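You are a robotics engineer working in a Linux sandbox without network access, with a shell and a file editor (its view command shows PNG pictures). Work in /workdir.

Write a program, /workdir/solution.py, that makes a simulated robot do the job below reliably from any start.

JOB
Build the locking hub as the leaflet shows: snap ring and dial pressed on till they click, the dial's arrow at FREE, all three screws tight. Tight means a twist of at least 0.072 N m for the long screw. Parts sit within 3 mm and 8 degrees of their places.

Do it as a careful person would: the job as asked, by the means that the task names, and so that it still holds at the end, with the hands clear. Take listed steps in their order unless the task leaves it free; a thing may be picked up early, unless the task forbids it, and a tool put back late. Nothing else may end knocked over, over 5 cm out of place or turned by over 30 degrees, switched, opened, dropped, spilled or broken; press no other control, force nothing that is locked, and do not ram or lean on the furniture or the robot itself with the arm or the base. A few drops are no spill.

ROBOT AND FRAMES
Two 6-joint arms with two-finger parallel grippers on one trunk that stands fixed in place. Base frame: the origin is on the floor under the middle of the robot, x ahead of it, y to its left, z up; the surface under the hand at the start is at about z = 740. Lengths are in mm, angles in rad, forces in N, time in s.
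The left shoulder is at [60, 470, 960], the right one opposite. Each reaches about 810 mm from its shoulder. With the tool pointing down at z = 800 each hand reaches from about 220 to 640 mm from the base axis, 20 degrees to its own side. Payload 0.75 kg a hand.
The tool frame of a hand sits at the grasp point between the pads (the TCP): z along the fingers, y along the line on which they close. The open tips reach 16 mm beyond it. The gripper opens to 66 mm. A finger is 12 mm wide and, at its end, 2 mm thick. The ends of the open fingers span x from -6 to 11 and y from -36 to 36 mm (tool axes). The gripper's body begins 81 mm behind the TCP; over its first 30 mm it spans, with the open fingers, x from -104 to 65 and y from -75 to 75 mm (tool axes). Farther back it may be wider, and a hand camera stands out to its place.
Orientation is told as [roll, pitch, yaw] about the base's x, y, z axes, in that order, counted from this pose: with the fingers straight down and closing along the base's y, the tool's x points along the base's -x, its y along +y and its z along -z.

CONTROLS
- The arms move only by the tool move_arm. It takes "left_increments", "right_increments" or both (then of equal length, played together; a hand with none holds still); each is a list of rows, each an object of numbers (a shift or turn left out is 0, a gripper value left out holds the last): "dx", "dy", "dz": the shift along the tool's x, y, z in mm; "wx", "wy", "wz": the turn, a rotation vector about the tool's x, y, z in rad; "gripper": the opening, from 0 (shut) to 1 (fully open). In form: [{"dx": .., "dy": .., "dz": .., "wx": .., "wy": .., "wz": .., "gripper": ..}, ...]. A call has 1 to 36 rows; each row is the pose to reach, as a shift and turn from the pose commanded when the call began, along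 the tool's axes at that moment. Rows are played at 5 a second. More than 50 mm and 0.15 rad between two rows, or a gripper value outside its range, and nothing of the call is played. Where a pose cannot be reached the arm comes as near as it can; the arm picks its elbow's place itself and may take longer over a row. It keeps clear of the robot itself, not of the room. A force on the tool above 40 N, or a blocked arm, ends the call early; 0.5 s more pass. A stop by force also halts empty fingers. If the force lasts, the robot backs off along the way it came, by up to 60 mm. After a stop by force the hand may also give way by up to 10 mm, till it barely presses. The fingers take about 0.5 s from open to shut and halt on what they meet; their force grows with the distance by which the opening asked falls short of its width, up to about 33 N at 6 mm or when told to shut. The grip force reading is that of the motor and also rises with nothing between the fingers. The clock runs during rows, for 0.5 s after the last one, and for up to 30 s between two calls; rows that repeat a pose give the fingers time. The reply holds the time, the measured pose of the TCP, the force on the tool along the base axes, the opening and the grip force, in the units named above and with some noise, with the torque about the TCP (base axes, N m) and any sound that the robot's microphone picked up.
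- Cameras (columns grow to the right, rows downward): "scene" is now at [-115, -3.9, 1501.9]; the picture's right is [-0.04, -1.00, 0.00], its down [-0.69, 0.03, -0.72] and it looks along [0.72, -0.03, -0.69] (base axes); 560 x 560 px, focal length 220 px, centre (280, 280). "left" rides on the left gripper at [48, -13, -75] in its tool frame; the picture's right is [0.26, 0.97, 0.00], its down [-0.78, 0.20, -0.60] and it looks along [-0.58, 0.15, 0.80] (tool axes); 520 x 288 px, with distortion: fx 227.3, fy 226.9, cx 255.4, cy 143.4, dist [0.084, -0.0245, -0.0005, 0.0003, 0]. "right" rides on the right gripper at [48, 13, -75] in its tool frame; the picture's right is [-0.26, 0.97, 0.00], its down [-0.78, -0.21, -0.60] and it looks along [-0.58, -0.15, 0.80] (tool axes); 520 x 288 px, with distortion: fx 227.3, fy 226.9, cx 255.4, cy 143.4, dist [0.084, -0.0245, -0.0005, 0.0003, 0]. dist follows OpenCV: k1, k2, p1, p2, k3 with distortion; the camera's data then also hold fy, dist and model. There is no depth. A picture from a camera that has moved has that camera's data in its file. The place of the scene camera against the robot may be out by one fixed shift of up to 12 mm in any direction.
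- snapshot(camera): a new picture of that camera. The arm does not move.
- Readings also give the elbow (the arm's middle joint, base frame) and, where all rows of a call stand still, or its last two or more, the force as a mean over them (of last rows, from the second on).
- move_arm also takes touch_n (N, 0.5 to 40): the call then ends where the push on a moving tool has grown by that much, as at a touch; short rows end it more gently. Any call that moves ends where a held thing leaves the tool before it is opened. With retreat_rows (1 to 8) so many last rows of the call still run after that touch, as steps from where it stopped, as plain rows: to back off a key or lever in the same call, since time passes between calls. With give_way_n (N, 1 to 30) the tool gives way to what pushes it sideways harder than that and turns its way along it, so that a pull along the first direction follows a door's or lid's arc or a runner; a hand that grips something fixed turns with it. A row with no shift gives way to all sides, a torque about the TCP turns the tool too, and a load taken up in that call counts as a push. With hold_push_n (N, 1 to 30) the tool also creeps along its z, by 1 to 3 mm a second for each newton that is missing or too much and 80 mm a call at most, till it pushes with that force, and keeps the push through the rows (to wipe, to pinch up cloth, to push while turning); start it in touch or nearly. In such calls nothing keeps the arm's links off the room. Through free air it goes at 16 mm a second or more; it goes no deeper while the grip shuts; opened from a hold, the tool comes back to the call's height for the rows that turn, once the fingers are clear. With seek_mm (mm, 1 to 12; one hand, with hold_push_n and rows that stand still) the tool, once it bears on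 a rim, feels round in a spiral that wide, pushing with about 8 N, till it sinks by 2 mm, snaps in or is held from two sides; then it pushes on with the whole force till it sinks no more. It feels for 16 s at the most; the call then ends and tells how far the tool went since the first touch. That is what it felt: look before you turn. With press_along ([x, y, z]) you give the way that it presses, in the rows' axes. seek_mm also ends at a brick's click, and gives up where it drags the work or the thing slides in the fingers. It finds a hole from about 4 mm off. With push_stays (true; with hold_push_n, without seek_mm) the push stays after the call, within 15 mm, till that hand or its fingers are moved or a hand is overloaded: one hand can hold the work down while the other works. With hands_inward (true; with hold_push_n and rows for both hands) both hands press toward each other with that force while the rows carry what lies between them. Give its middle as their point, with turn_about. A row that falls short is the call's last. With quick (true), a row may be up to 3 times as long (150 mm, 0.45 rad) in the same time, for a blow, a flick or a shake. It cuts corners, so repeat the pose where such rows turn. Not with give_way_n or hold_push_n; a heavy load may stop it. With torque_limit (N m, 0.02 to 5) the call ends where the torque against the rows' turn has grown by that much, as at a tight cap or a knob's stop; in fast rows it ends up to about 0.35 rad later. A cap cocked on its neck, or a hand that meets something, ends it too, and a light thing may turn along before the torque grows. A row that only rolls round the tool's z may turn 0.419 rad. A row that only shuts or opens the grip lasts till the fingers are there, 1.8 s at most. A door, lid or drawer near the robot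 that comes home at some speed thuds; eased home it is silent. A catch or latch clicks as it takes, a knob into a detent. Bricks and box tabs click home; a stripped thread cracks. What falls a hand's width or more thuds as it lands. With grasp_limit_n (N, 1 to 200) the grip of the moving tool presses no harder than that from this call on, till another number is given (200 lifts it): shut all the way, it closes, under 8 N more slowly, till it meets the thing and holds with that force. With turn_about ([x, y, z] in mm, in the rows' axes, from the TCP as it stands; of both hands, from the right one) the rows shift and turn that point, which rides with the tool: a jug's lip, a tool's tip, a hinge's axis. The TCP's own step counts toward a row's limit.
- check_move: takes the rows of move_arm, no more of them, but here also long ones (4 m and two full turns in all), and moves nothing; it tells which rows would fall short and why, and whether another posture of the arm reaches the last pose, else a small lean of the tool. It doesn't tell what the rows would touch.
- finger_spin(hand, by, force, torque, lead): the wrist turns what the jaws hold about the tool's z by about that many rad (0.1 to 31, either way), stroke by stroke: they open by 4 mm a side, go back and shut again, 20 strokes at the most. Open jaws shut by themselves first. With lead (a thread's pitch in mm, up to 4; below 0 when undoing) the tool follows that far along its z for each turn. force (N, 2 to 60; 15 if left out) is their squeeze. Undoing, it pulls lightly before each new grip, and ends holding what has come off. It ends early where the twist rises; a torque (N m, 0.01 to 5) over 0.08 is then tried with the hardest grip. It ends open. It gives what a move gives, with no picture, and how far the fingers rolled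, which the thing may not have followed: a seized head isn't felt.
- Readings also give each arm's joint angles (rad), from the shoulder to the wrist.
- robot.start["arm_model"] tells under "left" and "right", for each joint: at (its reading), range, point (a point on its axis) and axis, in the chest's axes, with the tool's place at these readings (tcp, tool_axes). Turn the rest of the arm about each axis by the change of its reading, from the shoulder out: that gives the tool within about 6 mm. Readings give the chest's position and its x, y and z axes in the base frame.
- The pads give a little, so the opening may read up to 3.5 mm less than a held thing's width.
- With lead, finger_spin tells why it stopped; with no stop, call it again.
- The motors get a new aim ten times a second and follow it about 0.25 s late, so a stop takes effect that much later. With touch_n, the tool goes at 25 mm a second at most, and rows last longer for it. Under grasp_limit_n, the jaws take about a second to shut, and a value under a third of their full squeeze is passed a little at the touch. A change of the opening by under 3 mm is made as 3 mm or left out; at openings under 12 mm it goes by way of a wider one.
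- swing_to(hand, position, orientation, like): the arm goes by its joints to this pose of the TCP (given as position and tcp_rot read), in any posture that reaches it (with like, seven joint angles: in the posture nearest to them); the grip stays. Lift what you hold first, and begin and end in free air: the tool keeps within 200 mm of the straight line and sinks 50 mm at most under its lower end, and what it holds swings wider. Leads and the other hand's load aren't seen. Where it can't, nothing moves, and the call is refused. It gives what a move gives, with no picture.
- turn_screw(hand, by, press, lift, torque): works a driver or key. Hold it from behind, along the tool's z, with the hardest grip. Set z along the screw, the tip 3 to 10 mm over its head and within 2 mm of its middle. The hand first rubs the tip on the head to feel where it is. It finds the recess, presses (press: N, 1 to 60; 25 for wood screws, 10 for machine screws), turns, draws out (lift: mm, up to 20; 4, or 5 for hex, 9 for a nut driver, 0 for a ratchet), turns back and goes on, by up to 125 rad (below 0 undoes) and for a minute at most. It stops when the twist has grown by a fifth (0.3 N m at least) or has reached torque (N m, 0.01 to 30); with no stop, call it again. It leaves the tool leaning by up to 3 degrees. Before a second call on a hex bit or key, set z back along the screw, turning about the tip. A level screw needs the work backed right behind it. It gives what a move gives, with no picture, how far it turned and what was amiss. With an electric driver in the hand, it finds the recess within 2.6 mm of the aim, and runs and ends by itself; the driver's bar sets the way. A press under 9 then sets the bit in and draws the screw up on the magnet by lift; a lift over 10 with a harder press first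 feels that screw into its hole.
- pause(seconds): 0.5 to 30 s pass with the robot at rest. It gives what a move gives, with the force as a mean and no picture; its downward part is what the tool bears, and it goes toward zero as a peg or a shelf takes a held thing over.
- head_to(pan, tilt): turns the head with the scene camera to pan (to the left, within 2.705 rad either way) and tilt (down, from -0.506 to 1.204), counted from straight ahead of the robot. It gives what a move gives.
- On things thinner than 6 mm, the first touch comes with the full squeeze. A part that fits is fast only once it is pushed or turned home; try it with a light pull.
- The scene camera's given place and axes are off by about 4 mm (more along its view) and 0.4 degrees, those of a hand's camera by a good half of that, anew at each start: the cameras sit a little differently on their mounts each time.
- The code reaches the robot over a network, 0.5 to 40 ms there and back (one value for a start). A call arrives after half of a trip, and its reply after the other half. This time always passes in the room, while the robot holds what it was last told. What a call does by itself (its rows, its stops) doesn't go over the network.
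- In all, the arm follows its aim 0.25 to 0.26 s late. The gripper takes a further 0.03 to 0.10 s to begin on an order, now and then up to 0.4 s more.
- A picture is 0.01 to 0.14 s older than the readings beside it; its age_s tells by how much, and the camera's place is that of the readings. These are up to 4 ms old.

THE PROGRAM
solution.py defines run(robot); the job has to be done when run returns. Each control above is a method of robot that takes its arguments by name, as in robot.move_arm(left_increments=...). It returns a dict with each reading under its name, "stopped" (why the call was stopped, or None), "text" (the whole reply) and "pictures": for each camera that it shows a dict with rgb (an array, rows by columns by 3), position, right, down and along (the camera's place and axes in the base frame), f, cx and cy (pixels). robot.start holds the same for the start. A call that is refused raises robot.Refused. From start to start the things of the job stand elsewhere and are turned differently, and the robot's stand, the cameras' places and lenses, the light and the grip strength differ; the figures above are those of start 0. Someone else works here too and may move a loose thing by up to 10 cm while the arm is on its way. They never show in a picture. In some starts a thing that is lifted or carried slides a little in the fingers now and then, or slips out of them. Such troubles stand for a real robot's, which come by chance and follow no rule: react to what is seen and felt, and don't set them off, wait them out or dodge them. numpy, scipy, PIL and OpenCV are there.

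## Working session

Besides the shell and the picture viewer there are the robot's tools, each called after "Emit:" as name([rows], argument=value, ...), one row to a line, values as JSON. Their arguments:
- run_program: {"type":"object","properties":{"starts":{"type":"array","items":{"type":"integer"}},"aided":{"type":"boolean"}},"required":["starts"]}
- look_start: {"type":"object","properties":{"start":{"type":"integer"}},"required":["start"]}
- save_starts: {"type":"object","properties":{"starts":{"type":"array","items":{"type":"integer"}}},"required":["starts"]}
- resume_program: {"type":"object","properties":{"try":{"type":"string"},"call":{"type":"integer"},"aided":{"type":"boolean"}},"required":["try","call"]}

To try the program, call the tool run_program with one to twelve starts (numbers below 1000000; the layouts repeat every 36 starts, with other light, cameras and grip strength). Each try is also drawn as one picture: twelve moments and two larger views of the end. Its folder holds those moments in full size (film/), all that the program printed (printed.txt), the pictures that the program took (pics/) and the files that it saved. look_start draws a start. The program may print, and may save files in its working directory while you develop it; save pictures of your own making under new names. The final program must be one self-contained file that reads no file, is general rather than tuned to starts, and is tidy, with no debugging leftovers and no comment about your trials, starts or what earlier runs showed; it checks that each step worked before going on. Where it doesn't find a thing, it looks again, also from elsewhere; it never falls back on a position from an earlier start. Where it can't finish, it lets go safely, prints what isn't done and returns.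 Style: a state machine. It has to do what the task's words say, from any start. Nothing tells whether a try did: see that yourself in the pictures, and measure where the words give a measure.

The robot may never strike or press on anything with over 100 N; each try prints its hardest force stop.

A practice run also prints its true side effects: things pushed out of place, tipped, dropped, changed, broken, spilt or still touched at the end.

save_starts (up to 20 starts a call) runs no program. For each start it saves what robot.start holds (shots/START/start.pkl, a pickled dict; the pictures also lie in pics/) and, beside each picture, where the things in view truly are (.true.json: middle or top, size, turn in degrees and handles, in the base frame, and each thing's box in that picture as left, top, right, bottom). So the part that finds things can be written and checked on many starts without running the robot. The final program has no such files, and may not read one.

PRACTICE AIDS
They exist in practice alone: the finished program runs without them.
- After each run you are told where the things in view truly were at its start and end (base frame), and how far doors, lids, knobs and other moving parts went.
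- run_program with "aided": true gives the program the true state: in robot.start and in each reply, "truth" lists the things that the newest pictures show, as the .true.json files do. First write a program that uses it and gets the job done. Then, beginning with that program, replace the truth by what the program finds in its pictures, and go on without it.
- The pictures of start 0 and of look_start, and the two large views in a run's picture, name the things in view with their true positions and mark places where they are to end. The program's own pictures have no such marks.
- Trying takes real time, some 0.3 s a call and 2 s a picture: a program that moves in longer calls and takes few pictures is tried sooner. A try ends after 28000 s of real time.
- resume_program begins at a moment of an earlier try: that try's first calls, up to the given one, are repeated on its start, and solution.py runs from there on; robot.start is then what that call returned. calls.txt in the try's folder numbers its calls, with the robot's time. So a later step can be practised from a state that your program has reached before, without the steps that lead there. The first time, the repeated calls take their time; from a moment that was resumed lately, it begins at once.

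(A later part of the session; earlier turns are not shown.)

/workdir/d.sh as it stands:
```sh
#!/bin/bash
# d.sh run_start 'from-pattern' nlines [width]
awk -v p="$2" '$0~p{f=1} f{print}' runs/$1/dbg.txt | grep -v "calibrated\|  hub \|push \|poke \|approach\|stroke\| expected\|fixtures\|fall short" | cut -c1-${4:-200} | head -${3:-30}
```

Emit:
run_program(starts=[39,40,41,45,46,72,74,37,42,43,50,53], aided=true)

```text
start 39: the program ran to its end; ended at 2356 s after 1308 calls; force stops 1, the hardest at 40 N; side effects: none; picture: runs/055_start39/film.png
truly, at the start (base frame, mm): dowel pin middle [574.0, 271.0, 753.0], turned 44.0 degrees; dowel pin middle [335.0, 127.0, 753.0], turned -105.0 degrees; bronze thrust washer middle [405.0, 168.0, 766.0], turned -84.0 degrees; drive gear middle [452.0, 366.0, 750.0], turned -138.0 degrees; return spring middle [330.0, -8.0, 753.0], turned 2.0 degrees; hub body middle [341.0, -113.0, 757.0], turned 13.0 degrees; clutch ring middle [423.0, -403.0, 747.0], turned -84.0 degrees; nylon cam middle [466.0, -228.0, 753.0], turned -14.0 degrees; hub cover middle [589.0, -146.0, 750.0], turned -107.0 degrees; snap ring middle [407.0, 98.0, 767.0], turned -84.0 degrees; long screw middle [632.0, 231.0, 784.0], turned -84.0 degrees; long screw middle [637.0, 191.0, 784.0], turned -84.0 degrees; long screw middle [641.0, 152.0, 784.0], turned -84.0 degrees; hub dial middle [651.0, -344.0, 752.0], turned 173.0 degrees; gear board middle [441.0, 162.0, 753.0], turned -84.0 degrees; long screw holder middle [637.0, 191.0, 766.0], turned -84.0 degrees
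truly, at the end (base frame, mm): hub body middle [495.0, -15.0, 787.0], turned -90.0 degrees; hub cover middle [494.0, -16.0, 814.0], turned -90.0 degrees; long screw middle [471.0, -44.0, 796.0], turned -128.0 degrees; long screw middle [471.0, 14.0, 796.0], turned -138.0 degrees; long screw middle [533.0, -15.0, 796.0], turned -113.0 degrees; hub dial middle [494.0, -16.0, 837.0], turned -91.0 degrees; gear board middle [441.0, 162.0, 753.0], turned -84.0 degrees; stubby screwdriver middle [599.0, -250.0, 794.0], turned -109.0 degrees; screwdriver holder middle [597.0, -247.0, 760.0], turned -93.0 degrees
fitted 14 troubles 2

start 40: the program ran to its end; ended at 2894 s after 1807 calls; force stops 0; side effects: none; picture: runs/055_start40/film.png
truly, at the start (base frame, mm): dowel pin middle [522.0, 220.0, 753.0], turned -13.0 degrees; bronze thrust washer middle [407.0, 183.0, 766.0], turned -90.0 degrees; drive gear middle [316.0, 332.0, 750.0], turned 74.0 degrees; return spring middle [387.0, -7.0, 753.0], turned -116.0 degrees; hub body middle [608.0, -170.0, 757.0], turned 66.0 degrees; clutch ring middle [358.0, -200.0, 747.0], turned 105.0 degrees; nylon cam middle [443.0, -437.0, 753.0], turned 44.0 degrees; hub cover middle [623.0, 7.0, 750.0], turned -13.0 degrees; snap ring middle [401.0, 113.0, 767.0], turned -90.0 degrees; long screw middle [608.0, 235.0, 784.0], turned -86.0 degrees; long screw middle [611.0, 195.0, 784.0], turned -86.0 degrees; hub dial middle [480.0, -160.0, 752.0], turned 131.0 degrees; gear board middle [442.0, 173.0, 753.0], turned -90.0 degrees; long screw holder middle [611.0, 195.0, 766.0], turned -86.0 degrees; stubby screwdriver middle [556.0, -339.0, 794.0], turned -59.0 degrees; screwdriver holder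 middle [552.0, -336.0, 760.0], turned -53.0 degrees
truly, at the end (base frame, mm): hub body middle [495.0, -15.0, 787.0], turned -90.0 degrees; hub cover middle [494.0, -16.0, 814.0], turned -90.0 degrees; long screw middle [471.0, -44.0, 796.0], turned 94.0 degrees; long screw middle [471.0, 14.0, 796.0], turned -117.0 degrees; long screw middle [532.0, -15.0, 796.0], turned -85.0 degrees; hub dial middle [494.0, -16.0, 837.0], turned -88.0 degrees; stubby screwdriver middle [555.0, -338.0, 794.0], turned -75.0 degrees; screwdriver holder middle [552.0, -336.0, 760.0], turned -53.0 degrees; gear board middle [442.0, 173.0, 753.0], turned -90.0 degrees; long screw holder middle [610.0, 194.0, 766.0], turned -86.0 degrees
fitted 14 troubles 7

start 41: the program ran to its end; ended at 2635 s after 1597 calls; force stops 2, the hardest at 40 N; side effects: none; picture: runs/055_start41/film.png
truly, at the start (base frame, mm): dowel pin middle [387.0, 155.0, 765.0], turned 27.0 degrees; dowel pin middle [299.0, 250.0, 744.0], turned 54.0 degrees; bronze thrust washer middle [389.0, 285.0, 766.0], turned -126.0 degrees; drive gear middle [387.0, -8.0, 750.0], turned 160.0 degrees; return spring middle [338.0, 67.0, 753.0], turned 167.0 degrees; hub body middle [404.0, -150.0, 757.0], turned 47.0 degrees; clutch ring middle [441.0, -342.0, 747.0], turned 169.0 degrees; nylon cam middle [471.0, -481.0, 753.0], turned -26.0 degrees; hub cover middle [621.0, -44.0, 750.0], turned -118.0 degrees; snap ring middle [344.0, 231.0, 767.0], turned -126.0 degrees; long screw middle [634.0, 206.0, 784.0], turned -97.0 degrees; long screw middle [629.0, 167.0, 784.0], turned -97.0 degrees; long screw middle [624.0, 127.0, 784.0], turned -97.0 degrees; hub dial middle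 [525.0, -211.0, 752.0], turned -157.0 degrees; gear board middle [412.0, 256.0, 753.0], turned -126.0 degrees; stubby screwdriver middle [616.0, -228.0, 794.0], turned -111.0 degrees
truly, at the end (base frame, mm): hub body middle [495.0, -15.0, 787.0], turned -90.0 degrees; hub cover middle [494.0, -15.0, 814.0], turned -90.0 degrees; long screw middle [471.0, -44.0, 796.0], turned 129.0 degrees; long screw middle [471.0, 14.0, 796.0], turned -80.0 degrees; long screw middle [533.0, -15.0, 796.0], turned -138.0 degrees; hub dial middle [494.0, -15.0, 837.0], turned -88.0 degrees; gear board middle [413.0, 256.0, 753.0], turned -126.0 degrees; stubby screwdriver middle [616.0, -228.0, 794.0], turned -127.0 degrees; screwdriver holder middle [615.0, -224.0, 760.0], turned -104.0 degrees; long screw holder middle [630.0, 172.0, 766.0], turned -96.0 degrees
fitted 14 troubles 6

start 45: the program ran to its end; ended at 2801 s after 1713 calls; force stops 5, the hardest at 50 N; side effects: none; picture: runs/055_start45/film.png
truly, at the start (base frame, mm): dowel pin middle [529.0, 403.0, 753.0], turned 177.0 degrees; dowel pin middle [682.0, 215.0, 753.0], turned 69.0 degrees; bronze thrust washer middle [436.0, 285.0, 766.0], turned -92.0 degrees; drive gear middle [412.0, 28.0, 750.0], turned -52.0 degrees; return spring middle [472.0, 133.0, 753.0], turned 32.0 degrees; hub body middle [451.0, -184.0, 757.0], turned -75.0 degrees; clutch ring middle [405.0, -306.0, 747.0], turned 58.0 degrees; nylon cam middle [590.0, -383.0, 753.0], turned 74.0 degrees; hub cover middle [661.0, -126.0, 750.0], turned 86.0 degrees; snap ring middle [429.0, 216.0, 767.0], turned -92.0 degrees; long screw middle [597.0, 320.0, 784.0], turned -85.0 degrees; long screw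 middle [601.0, 280.0, 784.0], turned -85.0 degrees; long screw middle [604.0, 240.0, 784.0], turned -85.0 degrees; hub dial middle [519.0, -293.0, 752.0], turned -135.0 degrees; gear board middle [470.0, 274.0, 753.0], turned -92.0 degrees; long screw holder middle [601.0, 280.0, 766.0], turned -85.0 degrees
truly, at the end (base frame, mm): hub body middle [545.0, 35.0, 787.0], turned -90.0 degrees; hub cover middle [545.0, 34.0, 814.0], turned -90.0 degrees; long screw middle [521.0, 64.0, 796.0], turned 158.0 degrees; long screw middle [583.0, 35.0, 796.0], turned -161.0 degrees; hub dial middle [545.0, 34.0, 837.0], turned -86.0 degrees; gear board middle [470.0, 274.0, 753.0], turned -92.0 degrees; stubby screwdriver middle [638.0, -283.0, 794.0], turned -93.0 degrees; long screw holder middle [599.0, 280.0, 766.0], turned -86.0 degrees; screwdriver holder middle [636.0, -280.0, 760.0], turned -77.0 degrees
fitted 14 troubles 4

start 46: the program ran to its end; ended at 3155 s after 1962 calls; force stops 1, the hardest at 40 N; side effects: none; picture: runs/055_start46/film.png
truly, at the start (base frame, mm): dowel pin middle [452.0, 330.0, 765.0], turned -114.0 degrees; bronze thrust washer middle [351.0, 308.0, 766.0], turned -89.0 degrees; drive gear middle [472.0, 261.0, 758.0], turned 168.0 degrees; return spring middle [415.0, 413.0, 761.0], turned 180.0 degrees; hub body middle [379.0, 2.0, 757.0], turned -21.0 degrees; clutch ring middle [350.0, -187.0, 747.0], turned -99.0 degrees; nylon cam middle [372.0, -356.0, 753.0], turned -25.0 degrees; hub cover middle [603.0, 8.0, 750.0], turned -79.0 degrees; snap ring middle [348.0, 238.0, 767.0], turned -89.0 degrees; long screw middle [605.0, 263.0, 784.0], turned -72.0 degrees; long screw middle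 [617.0, 225.0, 784.0], turned -72.0 degrees; hub dial middle [538.0, -198.0, 752.0], turned -103.0 degrees; gear board middle [387.0, 299.0, 753.0], turned -89.0 degrees; stubby screwdriver middle [555.0, -277.0, 794.0], turned -97.0 degrees; screwdriver holder middle [554.0, -273.0, 760.0], turned -90.0 degrees; long screw holder middle [617.0, 225.0, 766.0], turned -72.0 degrees
truly, at the end (base frame, mm): hub body middle [495.0, 85.0, 787.0], turned -90.0 degrees; hub cover middle [494.0, 84.0, 814.0], turned -90.0 degrees; hub dial middle [538.0, -198.0, 752.0], turned -103.0 degrees; gear board middle [387.0, 298.0, 753.0], turned -89.0 degrees; stubby screwdriver middle [567.0, -269.0, 794.0], turned 27.0 degrees; screwdriver holder middle [553.0, -273.0, 760.0], turned -90.0 degrees; long screw holder middle [615.0, 226.0, 766.0], turned -73.0 degrees
fitted 13 troubles 8

start 72: the program ran to its end; ended at 2277 s after 1253 calls; force stops 0; side effects: none; picture: runs/055_start72/film.png
truly, at the start (base frame, mm): dowel pin middle [429.0, 261.0, 765.0], turned 70.0 degrees; bronze thrust washer middle [386.0, 173.0, 766.0], turned -90.0 degrees; drive gear middle [331.0, 19.0, 750.0], turned -38.0 degrees; return spring middle [363.0, 305.0, 753.0], turned -169.0 degrees; hub body middle [412.0, -253.0, 757.0], turned -100.0 degrees; clutch ring middle [359.0, -393.0, 747.0], turned 104.0 degrees; nylon cam middle [481.0, -543.0, 753.0], turned -22.0 degrees; hub cover middle [598.0, -135.0, 750.0], turned -37.0 degrees; snap ring middle [381.0, 103.0, 767.0], turned -90.0 degrees; long screw middle [627.0, 186.0, 784.0], turned -76.0 degrees; long screw middle [637.0, 147.0, 784.0], turned -76.0 degrees; long screw middle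 [647.0, 109.0, 784.0], turned -76.0 degrees; hub dial middle [506.0, -432.0, 752.0], turned -170.0 degrees; gear board middle [421.0, 163.0, 753.0], turned -90.0 degrees; long screw holder middle [637.0, 147.0, 766.0], turned -76.0 degrees; stubby screwdriver middle [605.0, -363.0, 794.0], turned -63.0 degrees
truly, at the end (base frame, mm): hub body middle [495.0, -65.0, 787.0], turned -90.0 degrees; hub cover middle [494.0, -65.0, 814.0], turned -90.0 degrees; long screw middle [471.0, -36.0, 796.0], turned -116.0 degrees; long screw middle [533.0, -65.0, 796.0], turned -117.0 degrees; long screw middle [471.0, -94.0, 796.0], turned -101.0 degrees; hub dial middle [494.0, -65.0, 837.0], turned -87.0 degrees; gear board middle [421.0, 163.0, 753.0], turned -90.0 degrees; stubby screwdriver middle [603.0, -361.0, 794.0], turned -65.0 degrees; screwdriver holder middle [601.0, -360.0, 760.0], turned -56.0 degrees
fitted 14 troubles 2

start 74: the program ran to its end; ended at 2716 s after 1604 calls; force stops 0; side effects: none; picture: runs/055_start74/film.png
truly, at the start (base frame, mm): dowel pin middle [393.0, 91.0, 761.0], turned 17.0 degrees; dowel pin middle [602.0, 339.0, 753.0], turned 128.0 degrees; bronze thrust washer middle [304.0, 326.0, 766.0], turned -90.0 degrees; drive gear middle [332.0, 462.0, 750.0], turned 33.0 degrees; return spring middle [310.0, 24.0, 753.0], turned -15.0 degrees; hub body middle [314.0, 142.0, 757.0], turned 170.0 degrees; clutch ring middle [381.0, -191.0, 747.0], turned -105.0 degrees; nylon cam middle [369.0, -295.0, 753.0], turned -64.0 degrees; hub cover middle [560.0, 71.0, 750.0], turned 133.0 degrees; snap ring middle [299.0, 256.0, 767.0], turned -90.0 degrees; hub dial middle [487.0, -211.0, 752.0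], turned -167.0 degrees; stubby screwdriver middle [515.0, -96.0, 794.0], turned -66.0 degrees; screwdriver holder middle [512.0, -93.0, 760.0], turned -59.0 degrees; gear board middle [339.0, 316.0, 753.0], turned -90.0 degrees; long screw holder middle [522.0, 233.0, 766.0], turned -89.0 degrees; hub leaflet middle [764.0, 33.0, 873.0], turned -88.0 degrees
truly, at the end (base frame, mm): hub body middle [446.0, 85.0, 787.0], turned -90.0 degrees; hub cover middle [446.0, 85.0, 814.0], turned -90.0 degrees; long screw middle [421.0, 56.0, 796.0], turned -102.0 degrees; long screw middle [421.0, 114.0, 796.0], turned -105.0 degrees; hub dial middle [446.0, 85.0, 837.0], turned -94.0 degrees; gear board middle [342.0, 316.0, 753.0], turned -90.0 degrees; long screw holder middle [521.0, 233.0, 766.0], turned -89.0 degrees; stubby screwdriver middle [513.0, -95.0, 794.0], turned -57.0 degrees; screwdriver holder middle [512.0, -93.0, 760.0], turned -59.0 degrees
fitted 14 troubles 6

start 37: the program ran to its end; ended at 1933 s after 1577 calls; force stops 1, the hardest at 40 N; side effects: none; picture: runs/055_start37/film.png
truly, at the start (base frame, mm): dowel pin middle [433.0, 255.0, 744.0], turned -178.0 degrees; dowel pin middle [436.0, 504.0, 753.0], turned 111.0 degrees; bronze thrust washer middle [320.0, 378.0, 766.0], turned -89.0 degrees; drive gear middle [278.0, 482.0, 756.0], turned 124.0 degrees; return spring middle [487.0, 460.0, 753.0], turned 73.0 degrees; hub body middle [346.0, 5.0, 757.0], turned -169.0 degrees; clutch ring middle [303.0, -130.0, 747.0], turned 70.0 degrees; nylon cam middle [373.0, -269.0, 753.0], turned 86.0 degrees; hub cover middle [500.0, -16.0, 750.0], turned 90.0 degrees; snap ring middle [316.0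, 308.0, 767.0], turned -89.0 degrees; long screw middle [542.0, 254.0, 784.0], turned -94.0 degrees; hub dial middle [577.0, -116.0, 752.0], turned 77.0 degrees; gear board middle [355.0, 368.0, 753.0], turned -89.0 degrees; long screw holder middle [538.0, 214.0, 766.0], turned -94.0 degrees; stubby screwdriver middle [658.0, -155.0, 794.0], turned -109.0 degrees; screwdriver holder middle [657.0, -151.0, 760.0], turned -102.0 degrees
truly, at the end (base frame, mm): drive gear middle [294.0, 492.0, 759.0], turned -163.0 degrees; hub body middle [445.0, 134.0, 787.0], turned -90.0 degrees; nylon cam middle [445.0, 135.0, 818.0], turned -178.0 degrees; hub cover middle [445.0, 135.0, 814.0], turned -91.0 degrees; long screw middle [482.0, 135.0, 801.0], turned -103.0 degrees; long screw middle [538.0, 214.0, 784.0], turned -94.0 degrees; long screw middle [535.0, 174.0, 784.0], turned -94.0 degrees; hub dial middle [577.0, -116.0, 752.0], turned 77.0 degrees; long screw holder middle [538.0, 214.0, 766.0], turned -94.0 degrees; hub leaflet middle [717.0, 162.0, 873.0], turned -96.0 degrees; stubby screwdriver middle [658.0, -155.0, 794.0], turned -109.0 degrees; screwdriver holder middle [657.0, -151.0, 760.0], turned -102.0 degrees; gear board middle [355.0, 368.0, 753.0], turned -89.0 degrees
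too many troubles
fitted 10 troubles 15

start 42: the program ran to its end; ended at 2452 s after 1752 calls; force stops 4, the hardest at 49 N; side effects: none; picture: runs/055_start42/film.png
truly, at the start (base frame, mm): dowel pin middle [571.0, 341.0, 753.0], turned 38.0 degrees; dowel pin middle [428.0, 141.0, 753.0], turned 19.0 degrees; bronze thrust washer middle [412.0, 257.0, 766.0], turned -77.0 degrees; drive gear middle [389.0, 34.0, 750.0], turned -22.0 degrees; return spring middle [470.0, 33.0, 758.0], turned 87.0 degrees; hub body middle [467.0, -82.0, 757.0], turned -79.0 degrees; clutch ring middle [405.0, -249.0, 747.0], turned 48.0 degrees; nylon cam middle [513.0, -414.0, 753.0], turned -52.0 degrees; hub cover middle [609.0, -81.0, 750.0], turned -101.0 degrees; snap ring middle [423.0, 187.0, 767.0], turned -77.0 degrees; long screw middle [614.0, 274.0, 784.0], turned -101.0 degrees; long screw middle [606.0, 235.0, 784.0], turned -101.0 degrees; long screw middle [598.0, 196.0, 784.0], turned -101.0 degrees; hub dial middle [589.0, -192.0, 752.0], turned -97.0 degrees; gear board middle [448.0, 255.0, 753.0], turned -77.0 degrees; long screw holder middle [606.0, 235.0, 766.0], turned -101.0 degrees
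truly, at the end (base frame, mm): hub body middle [545.0, 35.0, 787.0], turned -90.0 degrees; nylon cam middle [545.0, 35.0, 818.0], turned 6.0 degrees; hub cover middle [546.0, 35.0, 814.0], turned -91.0 degrees; long screw middle [521.0, 6.0, 796.0], turned 140.0 degrees; long screw middle [583.0, 35.0, 796.0], turned -56.0 degrees; long screw middle [521.0, 64.0, 796.0], turned 160.0 degrees; hub dial middle [589.0, -192.0, 752.0], turned -97.0 degrees; gear board middle [448.0, 255.0, 753.0], turned -77.0 degrees; stubby screwdriver middle [597.0, -281.0, 794.0], turned -37.0 degrees; screwdriver holder middle [596.0, -278.0, 760.0], turned -50.0 degrees; long screw holder middle [605.0, 235.0, 766.0], turned -102.0 degrees
solution.py:1485: RuntimeWarning: Mean of empty slice.
  share = sum(screw.tried_by(yaw_of(arc[0] @ inv(grip)), SWING_STEP * len(arc))[screw.untried].mean()
  ret = ret.dtype.type(ret / rcount)
too many troubles
fitted 13 troubles 15

start 43: the program ran to its end; ended at 3361 s after 2138 calls; force stops 0; side effects: none; picture: runs/055_start43/film.png
truly, at the start (base frame, mm): dowel pin middle [319.0, 434.0, 753.0], turned 81.0 degrees; bronze thrust washer middle [419.0, 346.0, 766.0], turned -90.0 degrees; drive gear middle [392.0, 88.0, 750.0], turned -167.0 degrees; return spring middle [407.0, 167.0, 753.0], turned 106.0 degrees; hub body middle [366.0, 3.0, 757.0], turned 5.0 degrees; clutch ring middle [403.0, -115.0, 747.0], turned 7.0 degrees; nylon cam middle [458.0, -269.0, 753.0], turned 125.0 degrees; hub cover middle [553.0, -3.0, 750.0], turned 40.0 degrees; snap ring middle [415.0, 276.0, 767.0], turned -90.0 degrees; long screw middle [618.0, 342.0, 784.0], turned -108.0 degrees; long screw middle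 [605.0, 304.0, 784.0], turned -108.0 degrees; long screw middle [593.0, 266.0, 784.0], turned -108.0 degrees; hub dial middle [542.0, -125.0, 752.0], turned -115.0 degrees; gear board middle [455.0, 337.0, 753.0], turned -90.0 degrees; long screw holder middle [605.0, 304.0, 766.0], turned -108.0 degrees
truly, at the end (base frame, mm): hub body middle [495.0, 135.0, 787.0], turned -90.0 degrees; nylon cam middle [494.0, 134.0, 818.0], turned -164.0 degrees; hub cover middle [495.0, 134.0, 814.0], turned -90.0 degrees; long screw middle [471.0, 164.0, 796.0], turned -148.0 degrees; long screw middle [471.0, 106.0, 796.0], turned -122.0 degrees; long screw middle [533.0, 135.0, 796.0], turned -126.0 degrees; hub dial middle [542.0, -125.0, 752.0], turned -115.0 degrees; gear board middle [455.0, 337.0, 753.0], turned -90.0 degrees; long screw holder middle [603.0, 304.0, 766.0], turned -107.0 degrees
fitted 13 troubles 2

start 50: the program ran to its end; ended at 2918 s after 1711 calls; force stops 0; side effects: none; picture: runs/055_start50/film.png
truly, at the start (base frame, mm): dowel pin middle [672.0, 249.0, 753.0], turned 105.0 degrees; dowel pin middle [402.0, 471.0, 753.0], turned -23.0 degrees; bronze thrust washer middle [364.0, 381.0, 766.0], turned -100.0 degrees; drive gear middle [440.0, 152.0, 757.0], turned 25.0 degrees; return spring middle [465.0, 279.0, 763.0], turned 168.0 degrees; hub body middle [390.0, -65.0, 757.0], turned 92.0 degrees; clutch ring middle [323.0, -289.0, 747.0], turned -115.0 degrees; nylon cam middle [326.0, -173.0, 753.0], turned 142.0 degrees; hub cover middle [558.0, -67.0, 750.0], turned 0.0 degrees; snap ring middle [348.0, 313.0, 767.0], turned -100.0 degrees; long screw middle [578.0, 329.0, 784.0], turned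 -88.0 degrees; long screw middle [579.0, 289.0, 784.0], turned -88.0 degrees; long screw middle [581.0, 249.0, 784.0], turned -88.0 degrees; hub dial middle [559.0, -267.0, 752.0], turned 65.0 degrees; stubby screwdriver middle [480.0, -192.0, 794.0], turned -95.0 degrees; gear board middle [397.0, 366.0, 753.0], turned -100.0 degrees
truly, at the end (base frame, mm): hub body middle [496.0, 85.0, 787.0], turned -90.0 degrees; hub cover middle [495.0, 84.0, 814.0], turned -90.0 degrees; long screw middle [471.0, 114.0, 796.0], turned -110.0 degrees; long screw middle [532.0, 85.0, 796.0], turned 139.0 degrees; long screw middle [471.0, 56.0, 796.0], turned -130.0 degrees; hub dial middle [495.0, 84.0, 837.0], turned -89.0 degrees; gear board middle [397.0, 366.0, 753.0], turned -100.0 degrees; stubby screwdriver middle [478.0, -190.0, 794.0], turned -77.0 degrees; screwdriver holder middle [479.0, -188.0, 760.0], turned -88.0 degrees; long screw holder middle [578.0, 290.0, 766.0], turned -88.0 degrees
fitted 14 troubles 2

start 53: the program ran to its end; ended at 2055 s after 1230 calls; force stops 0; side effects: none; picture: runs/055_start53/film.png
truly, at the start (base frame, mm): bronze thrust washer middle [365.0, 186.0, 766.0], turned -87.0 degrees; drive gear middle [375.0, 29.0, 750.0], turned -59.0 degrees; return spring middle [322.0, -128.0, 753.0], turned -138.0 degrees; hub body middle [446.0, -332.0, 757.0], turned 140.0 degrees; clutch ring middle [267.0, -260.0, 747.0], turned -75.0 degrees; nylon cam middle [331.0, -523.0, 753.0], turned 68.0 degrees; hub cover middle [572.0, -41.0, 750.0], turned -45.0 degrees; snap ring middle [364.0, 116.0, 767.0], turned -87.0 degrees; long screw middle [595.0, 174.0, 784.0], turned -85.0 degrees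; long screw middle [598.0, 134.0, 784.0], turned -85.0 degrees; hub dial middle [491.0, -189.0, 752.0], turned 104.0 degrees; gear board middle [401.0, 178.0, 753.0], turned -87.0 degrees; stubby screwdriver middle [581.0, -252.0, 794.0], turned -64.0 degrees; long screw holder middle [598.0, 134.0, 766.0], turned -85.0 degrees; screwdriver holder middle [578.0, -250.0, 760.0], turned -58.0 degrees
truly, at the end (base frame, mm): hub body middle [445.0, -65.0, 787.0], turned -89.0 degrees; hub cover middle [444.0, -66.0, 814.0], turned -90.0 degrees; long screw middle [421.0, -36.0, 796.0], turned -162.0 degrees; long screw middle [483.0, -65.0, 796.0], turned -128.0 degrees; hub dial middle [444.0, -66.0, 837.0], turned -91.0 degrees; gear board middle [399.0, 179.0, 753.0], turned -87.0 degrees; stubby screwdriver middle [580.0, -251.0, 794.0], turned -66.0 degrees; screwdriver holder middle [578.0, -250.0, 760.0], turned -58.0 degrees
fitted 14 troubles 2
```

```bash
cd /workdir; cp -r src old/src_055
cat > tr.sh <<'E'
#!/bin/bash
# tr.sh run : troubles per start
for d in runs/$1_start*; do echo "## ${d##*start}: $(awk '/^== c/{c=$2} /^TROUBLE|JUDGE not|^SHOVE|^CRASH/{s=$0; sub(/TROUBLE Trouble (the )?/,"",s); sub(/ setbacks.*/,"",s); sub(/ *JUDGE not seated */,"J",s); gsub(/ +/," ",s); if(c!=l){printf "<%s> ",c; l=c}; printf "%s; ",substr(s,1,60)} /^END/{print $0}' $d/dbg.txt)"; done
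E
chmod +x tr.sh; ./tr.sh 055 | cut -c1-1500
```

```text
## 37: <c0> J[-0.4 -0.1 1.4 -0.2 2.8 -0. ]; <c1> J[ 0.1 -0.4 4.8 1.7 -2.6 -0. ]; J[-0.3 -0.4 3.5 2.2 -3.2 0. ]; <c3> hand was stopped on its way in insert; drive gear is not where it was in close_in; <c4> J[ 0.5 -0.2 2.1 -1.3 -3.3 -0. ]; <c7> hand did not come up freely in pick; <c10> J[ 0.2 -0.2 12. 1.3 -0.2 0. ]; hand did not come up freely in pick; no hand can take the long screw in shove; no hand can take the long screw in shove; fingers missed the long screw in pick; long screw is not where it was in close_in; two views of the long screw do not agree in close_in; long screw is not where it was in close_in; long screw is not where it was in close_in; no hand can take the long screw in shove; long screw is not where it was in close_in; long screw is not where it was in close_in; long screw is not where it was in close_in; END t 1932 real 2729 fitted 10 tight 0 troubles 15
## 39: <c0> J[ 0.1 0.3 7.8 0.1 -0.1 -0. ]; <c1> J[ 0.6 0.6 5.4 -1.1 -0.8 -0. ]; <c4> J[ 0.3 0.1 1.9 -2.7 0.7 -0. ]; <c10> two views of the long screw do not agree in close_in; <c13> fingers do not get hold of the screw in run_down; <c13ttt> J[ 0.8 -1.2 2.8 0.5 0.2 -2. ]; END t 2356 real 5876 fitted 14 tight 3 troubles 2
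## 40: <c0> J[ 0.6 0.1 3.8 1. 1.3 -0. ]; <c1> J[ 0.3 -0.3 5.3 0.4 -4.9 -0. ]; <c4> J[ 0.4 0.1 2.2 -1.1 -3.7 -0. ]; <c9> SHOVE hub cover left worth 0.56 [626.46 3.88 740.11] [632.02; hub cover is not where it was in close_in; hub cover is not where it was in close_in; hub cover is not where it was in close_in; <c13> fingers do not get hold of the screw in run_down; fingers do not get hold of the screw in run_down; fingers do not get hold of the screw in run_down; fingers do not get hold of the screw in run_down; <c13ttt> J[ 0.1 -0.4 3.8 0.2 -0.4 2.5]; END t 2894 real 5354 fitted 14 tight 3 troubles 7
## 41: <c0> J[-1.2 -0.1 5. -0.2 -2.5 0. ]; <c1> J[-0.4 0.3 3.8 2.2 0. -0. ]; <c4> J[-0. 0.2 2.2 0.4 -0. 0. ]; <c9> hub cover is not where it was in close_in; <c10> fingers missed the long screw in pick; <c13> fingers do not get hold of the screw in run_down; fingers do not get hold of the screw in run_down; fingers do not get hold of the screw in run_down; fingers do not get hold of the screw in run_down; <c13ttt> J[ 0.1 -0.3 4.1 -0.5 -0.2 1.4]; END t 2635 real 6077 fitted 14 tight 3 troubles 6
## 42: <c0> J[ 0.3 0. 2.6 1.9 -0.8 0. ]; <c1> J[ 0.3 -0.2 2. 0.1 0.1 0. ]; <c4> J[-0. 0.2 1.4 -1.4 -1.5 -0. ]; <c7> clutch ring is not where it was in close_in; <c12> J[-0.7 -0.3 9. 0.2 -0.5 -0. ]; two views of the long screw do not agree in close_in; <c13> fingers do not get hold of the screw in run_down; fingers do not get hold of the screw in run_down; hand did not come up freely in tighten; hand was stopped on its way in stow; hand was stopped on its way in stow; hand was stopped on its way in stow; hand was stopped on its way in stow; hand was stopped on its way in close_in; hand was stopped on its way in close_in; hand was stopped on its way in close_in; hand was stopped on its way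 in finish; hand was stopped on its way in finish; hand was stopped on its way in finish; END t 2452 real 5945 fitted 13 tight 0 troubles 15
## 43: <c0> J[ 0.8 -0.1 5.2 -0.4 2.6 -0. ]; <c1> J[ 0.3 -0.1 7.5 0.4 -0.1 -0. ]; J[ 1.2 0.4 3.7 -3.5 -1.4 0. ]; J[ 1. 0.2 3.4 -3. -0.1 0. ]; J[ 0.8 0. 3.2 -3.4 0.4 0. ]; J[ 0.6 0.1 3.2 -3.1 0.7 0. ]; J[-1.1 0.2 3.5 -3.2 4.7 -0. ]; J[ 0.6 0.1 3.2 -2.5 0.9 -0. ]; <c4> J[-0.1 0.3 1.4 3.9 1.2 0. ]; <c6> J[ 0.5 -0.6 7.8 3.8 -9. 1.9]; <c13tt> hand was stopped on its way in close_in; fingers do not get hold of the screw in run_down; END t 3360 real 6786 fitted 13 tight 2 troubles 2
## 45: <c0> J[ 0.2 -0. 5.4 1.8 3.3 0. ]; <c1> J[ 1.1 0.4 7.9 1. -2.5 -0. ]; <c4> J[ 0.3 0.1 2.2 -1.1 0.2 0. ]; <c9> hub cover is not where it was in close_in; hand was stopped on its way in set_down; <c13> fingers do not get hold of the screw in run_down; fingers do not get hold of the screw in run_down; <c13ttt> J[ 0.2 -1.3 3.9 -0.7 -2.7 3.9]; END t 2801 real 7796 fitted 14 tight 3 troubles 4
## 46: <c0> J[-0.1 -0. 4.2 1.8 1.8 -0. ]; <c1> J[-0.3 0.2 6.4 0.4 1.9 0. ]; <c4> J[-0.2 -0.3 1.9 0.8 -1.6 0. ]; <c9> two views of the hub cover do not agree in close_in; two views of the hub cover do not agree in close_in; two views of the hub cover do not agree in close_in; hub cover is not where it was in close_in; <c13t> stubby screwdriver does not go in in tighten; hand met something on its way down in tighten; hand was stopped on its way in stow; stubby screwdriver is not where it was in close_in; END t 3155 real 7741 fitted 13 tight 1 troubles 8
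## 50: <c0> J[ 0.3 -0.6 6.3 4.9 2.9 -0. ]; <c1> J[-0.3 0.1 5.5 1.5 0.9 -0. ]; <c4> J[ 0. -0.2 2.7 -3.2 1.8 0. ]; <c9> hub cover is not where it was in close_in; hub cover does not go in in insert; <c13ttt> J[ 0.3 -0.3 4.1 0. -0.6 1. ]; END t 2918 real 6930 fitted 14 tight 3 troubles 2
## 53: <c0> J[ 0.2 -0.4 5.1 0.1 -0.5 0. ]; <c1> J[ 0.8 -0.4 5.2 -0.4 2.1 -0. ]; <c4> J[ 0.4 -0.3 2.7 -4.6 -0. -0. ]; <c9> hub cover is not where it was in close_in; <c10> two views of the long screw do not agree in close_in; <c13ttt> J[-1. 0.1 3.6 -0.2 0.3 -1.1]; END t 2055 real 4438 fitted 14 tight 3 troubles 2
## 72: <c0> J[ 0.9 -0.5 6.4 -5.7 0.5 -0. ]; <c1> J[ 0.1 -0.1 2.4 0.7 0.8 0. ]; <c4> J[ 0.1 -0.6 2.4 -0. 0.6 -0. ]; <c13> fingers do not get hold of the screw in run_down; <c13tt> fingers do not get hold of the screw in run_down; <c13ttt> J[ 0.2 -0.9 4.2 -0.5 -0.7 1.3]; END t 2277 real 5049 fitted 14 tight 3 troubles 2
## 74: <c0> J[0.5 0.2 4.9 0.3 1.8 0. ]; <c1> SHOVE dowel pin right worth 2.38 [395.44 94.54 748.01] [391.; dowel pin is not where it was in close_in; no hand can take the dowel pin in shove; two views of the dowel pin do not agree in close_in; no hand can take the dowel pin in shove; fingers missed the dowel pin in pick; J[ 0.3 0.3 3.9 -0. -0.2 -0. ]; <c4> J[-0.5 0.2 3.8 0.3 2. -0. ]; <c13ttt> hub dial is not where it was in close_in; J[-0.1 -0.8 3.9 -0.3 -0.9 -4.8]; END t 2716 real 4979 fitted 14 tight 3 troubles 6
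```

```bash
cd /workdir; ./d.sh 055_start39 'PLAN stubby' 75 175 | grep -v "first pic\|second pic\|  miss\|^== h\|^== i"
```

```text
PLAN stubby screwdriver right worth 3.95 at [ 607. -247.  745.] tilt 0.01 lean 0.70 heading 67 turn 0 None False t 1822
  width 35.0 force 32.8
  hand pics [211] part [0.65] hub [] w 35.0 slid [ 0.6  1.4  0.7 -0.7  0.2  0.5]
== d2 call 1028 t 1841 real 4311
TIGHTEN 10 arc 110 from 36 [1 1 1 1 1 1 1 1 1 1 1 1 1 1 1 1 1 1] TRUE 533 -15 z764..828 yaw 0 tilt 0
  hand pics [215, 213, 216] part [0.62 0.68 0.45] hub [0.   0.61 0.74 0.   0.19 0.34 0.   0.   0.   0.   0.72 0.77 0.   0.75 0.71] w 35.0 slid [-0.2 -0.1  0.8  0.9 -0.5 -0.1]
    off [ 1.2 -3.2 75.7  0.3 -0.5 -0.1] cams [ 1.6 -0.5  2.4 -0.   0.1 -0. ] [ 0.3 -0.4  0.   0.1  0.  -0. ] [ 0.1 -0.7  0.7  0.  -0.  -0. ] TRUE 536 -22 z842..941 yaw 31 tilt
  hand pics [217, 218] part [0.67 0.65] hub [0.   0.77 0.   0.38 0.   0.   0.   0.72 0.94 0.7 ] w 35.0 slid [ 1.   1.3  0.5  1.2 -0.7 -1.4]
    off [ 1.5 -0.6 60.3  0.9 -0.8 -1.6] cams [ 0.9 -0.9  0.4 -0.   0.1  0. ] [-0.3  0.1 -0.2  0.  -0.   0. ] TRUE 534 -19 z826..925 yaw 28 tilt 83
    swept from 36 to -71 tip [ 0.  -4.4 57.3] tq [0.01, -0.09, 0.17] F [ -8. -11.   4.] w 35.0
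  hand pics [219] part [0.69] hub [] w 35.0 slid [-0.9 -3.1 -0.6 -3.1  1.1  0.3]
   tight False TRUE 533 -15 z764..828 yaw 0 tilt 0
TIGHTEN 11 arc 124 from 50 [1 1 1 1 1 1 1 1 1 1 1 1 1 1 1 1 1 1] TRUE 471 14 z764..828 yaw -1 tilt 0
  hand pics [223, 221, 224] part [0.62 0.5  0.42] hub [0.   0.69 0.68 0.   0.44 0.6  0.   0.   0.   0.   0.5  0.5  0.   0.65 0.59] w 35.0 slid [-0.7 -1.5  0.6 -0.3 -0.3  1.4]
    off [-1.6  0.2 69.3 -0.3 -0.3  1.6] cams [ 1.5 -0.6  0.8  0.   0.2 -0. ] [-0.1 -1.   0.2  0.  -0.   0. ] [-0.  -0.1  0.3 -0.  -0.  -0. ] TRUE 471 10 z837..935 yaw 43 tilt 
  hand pics [225, 226] part [0.66 0.56] hub [0.   0.66 0.   0.6  0.   0.   0.   0.49 0.   0.62] w 35.0 slid [ 0.9  1.   0.7  1.2 -1.   0.7]
    off [ 0.3  1.1 60.8  1.1 -0.8  0.7] cams [ 0.4 -0.1  1.2  0.  -0.  -0. ] [-0.2  0.1 -0.2 -0.  -0.1 -0. ] TRUE 472 11 z827..925 yaw 37 tilt 83
  [1079] STOPPED: stopped in row 33 (right hand): the torque grew by the amount asked; the commanded pose is now the measured one
    swept from 50 to -55 tip [-3.1 -1.2 57.7] tq [-0.25, 0.17, -0.14] F [2. 6. 3.] w 34.7
  [1081] STOPPED: stopped in row 3 (right hand): the torque grew by the amount asked; the commanded pose is now the measured one
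    swept from -55 to -57 tip [ 0.  -0.5 57.6] tq [-0.35, 0.24, -0.17] F [4. 8. 4.] w 34.7
  hand pics [227] part [0.69] hub [] w 34.7 slid [ 1.7  1.9 -0.1  0.5 -0.9  2. ]
   tight True TRUE 471 14 z764..828 yaw -52 tilt 0
== c13t call 1084 t 1944 real 4613
TIGHTEN 12 arc 124 from 68 [1 1 1 1 1 1 1 1 1 1 1 1 1 1 1 1 1 1] TRUE 471 -44 z764..828 yaw -18 tilt 0
  hand pics [231, 229, 232] part [0.61 0.57 0.64] hub [0.   0.76 0.67 0.   0.49 0.47 0.   0.   0.   0.   0.53 0.41 0.85 0.58 0.73] w 34.7 slid [-1.1 -1.2  1.1  0.2  0.  -0.6]
    off [ 1.5  0.5 77.4 -0.1 -0.7 -0.4] cams [ 0.2 -1.1  2.7 -0.1  0.2  0. ] [ 0.4 -0.3 -0.2 -0.  -0.  -0. ] [ 0.  -0.6 -0.  -0.   0.   0. ] TRUE 474 -43 z841..940 yaw 60 tilt
  hand pics [233, 234] part [0.65 0.62] hub [0.   0.68 0.   0.49 0.   0.   0.92 0.46 0.76 0.73] w 34.7 slid [ 0.5  0.8 -0.5  0.1 -0.  -0.2]
    off [ 0.   0.5 59.   0.5 -0.2 -0.1] cams [ 0.3 -0.6  0.1 -0.   0.  -0. ] [-0.   0.2  0.  -0.  -0.  -0. ] TRUE 474 -44 z824..923 yaw 56 tilt 83
  [1108] STOPPED: stopped in row 8 (right hand): the torque grew by the amount asked; the commanded pose is now the measured one
    swept from 68 to 47 tip [-0.1 -0.1 60.1] tq [0.16, -0.2, -0.12] F [-6. -5. -2.] w 34.7
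  [1110] STOPPED: stopped in row 3 (right hand): the torque grew by the amount asked; the commanded pose is now the measured one
    swept from 47 to 45 tip [-1.3  0.  61.3] tq [0.11, -0.1, -0.12] F [-9. -6. -0.] w 34.7
  hand pics [235] part [0.66] hub [] w 34.7 slid [ 0.5  0.8 -0.4 -0.   0.   1.5]
   tight True TRUE 471 -44 z764..828 yaw -40 tilt 0
== c13tt call 1113 t 1999 real 4781
  hand pics [236] part [0.73] hub [] w 34.7 slid [ 0.3 -0.2  0.4  0.2 -0.5  1.3]
   stowed TRUE 599 -250 z744..844 yaw -20 tilt 82
  [1149] STOPPED: stopped in row 9 (right hand): the held thing left the tool; the commanded pose is now the measured one
    turn owed 18.8 m0 [-1.   0.1  0.9] m1 [ 3.1 -3.2 -1.1] w 0.0 F [-3. -3.  0.]
    turn owed 16.9 m0 [ 0.1  1.4 -1.4] m1 [ 0.8  0.5 -0.7] w 7.3 F [ -7. -10.   3.]
    turn owed 15.0 m0 [-0.8  1.  -1.5] m1 [ 1.   0.5 -0.3] w 7.3 F [ -8. -10.   3.]
    turn owed 13.1 m0 [ 0.4  1.5 -1.5] m1 [ 1.9  0.4 -0.1] w 7.0 F [-3. -9.  2.]
    turn owed 11.2 m0 [-0.3  1.1 -1.6] m1 [1.4 0.6 0. ] w 7.0 F [-4. -9.  1.]
    turn owed 9.3 m0 [-1.2  0.7 -1.4] m1 [ 1.1  0.6 -0.2] w 7.3 F [-5. -9.  2.]
    turn owed 7.4 m0 [-0.1  1.7 -1.5] m1 [ 2.   0.3 -0.1] w 7.3 F [-4. -8.  1.]
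    turn owed 5.5 m0 [ 1.1  0.8 -1.5] m1 [ 0.8  0.6 -0.2] w 7.8 F [ -6. -10.   2.]
    turn owed 3.6 m0 [-1.1  0.4 -1.6] m1 [ 1.4  0.3 -0.1] w 7.3 F [-5. -8.  2.]
    turn owed 1.7 m0 [-1.3  0.9 -1.6] m1 [-1.4  1.1 -0.2] w 7.6 F [ -9. -12.   3.]
    turn owed -0.2 m0 [ 0.3  2.5 -1.4] m1 [-1.7  1.2 -0.1] w 7.6 F [ -7. -11.   2.]
    TRUE 533 -15 z764..828 yaw -8 tilt 0
== r10 call 1172 t 2148 real 5392
PLAN stubby screwdriver right worth 1.82 at [ 606. -245.  748.] tilt 0.04 lean 0.75 heading 47 turn 0 None False t 2148
  width 35.0 force 32.7
  hand pics [242] part [0.64] hub [] w 35.3 slid [ 0.7  1.2  1.5  0.9 -1.  -0.5]
== d1 call 1184 t 2163 real 5407
TIGHTEN 10 arc 113 from 58 [1 1 1 1 1 1 1 1 1 1 1 1 1 1 1 1 1 1] TRUE 533 -15 z764..828 yaw -8 tilt 0
  hand pics [246, 244, 247] part [0.55 0.68 0.6 ] hub [0.   0.72 0.64 0.   0.29 0.46 0.   0.   0.   0.   0.75 0.41 0.96 0.67 0.73] w 35.3 slid [-1.6 -0.9  0.5 -0.   0.6  0.9]
    off [-3.1 -3.8 66.3 -0.3  0.7  0.8] cams [ 1.6 -0.1  1.6  0.1  0.1 -0. ] [ 0.3 -0.6  0.7  0.   0.  -0. ] [-0.2 -0.1 -1.   0.  -0.   0. ] TRUE 536 -21 z831..931 yaw 33 tilt
  hand pics [248, 249] part [0.61 0.6 ] hub [0.   0.67 0.   0.48 0.   0.   0.   0.44 0.99 0.76] w 35.3 slid [ 0.6  0.4 -0.4 -0.5  0.1 -0.1]
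    off [ 1.9 -0.1 59.6 -0.7  0.1 -0.2] cams [ 0.3 -0.2  0.1 -0.1 -0.  -0. ] [ 0.3 -0.2  0.5 -0.   0.  -0. ] TRUE 535 -16 z825..925 yaw 35 tilt 81
  hand pics [250, 251] part [0.61 0.65] hub [0.   0.66 0.   0.48 0.   0.   0.   0.46 0.95 0.76] w 35.3 slid [-0.1 -0.3  0.  -0.1 -0.1 -0.7]
    off [ 1.3 -0.8 60.2 -0.2 -0.5 -0.4] cams [ 0.5 -0.3 -0.1  0.   0.  -0. ] [ 0.1  0.2  0.2 -0.  -0.   0. ] TRUE 534 -17 z826..925 yaw 38 tilt 81
  [1211] STOPPED: stopped in row 24 (right hand): the torque grew by the amount asked; the commanded pose is now the measured one
    swept from 58 to -18 tip [ 1.3 -0.2 57.9] tq [-0.33, 0.13, -0.13] F [ 0. -1.  3.] w 35.3
  [1213] STOPPED: stopped in row 3 (right hand): the torque grew by the amount asked; the commanded pose is now the measured one
    swept from -18 to -20 tip [ 2.5  0.2 58. ] tq [-0.27, 0.17, -0.13] F [3. 4. 4.] w 35.3
  hand pics [252] part [0.7] hub [] w 35.3 slid [ 3.7  2.  -0.1  1.1 -2.4 -0.6]
   tight True TRUE 533 -15 z764..828 yaw -23 tilt 0
```

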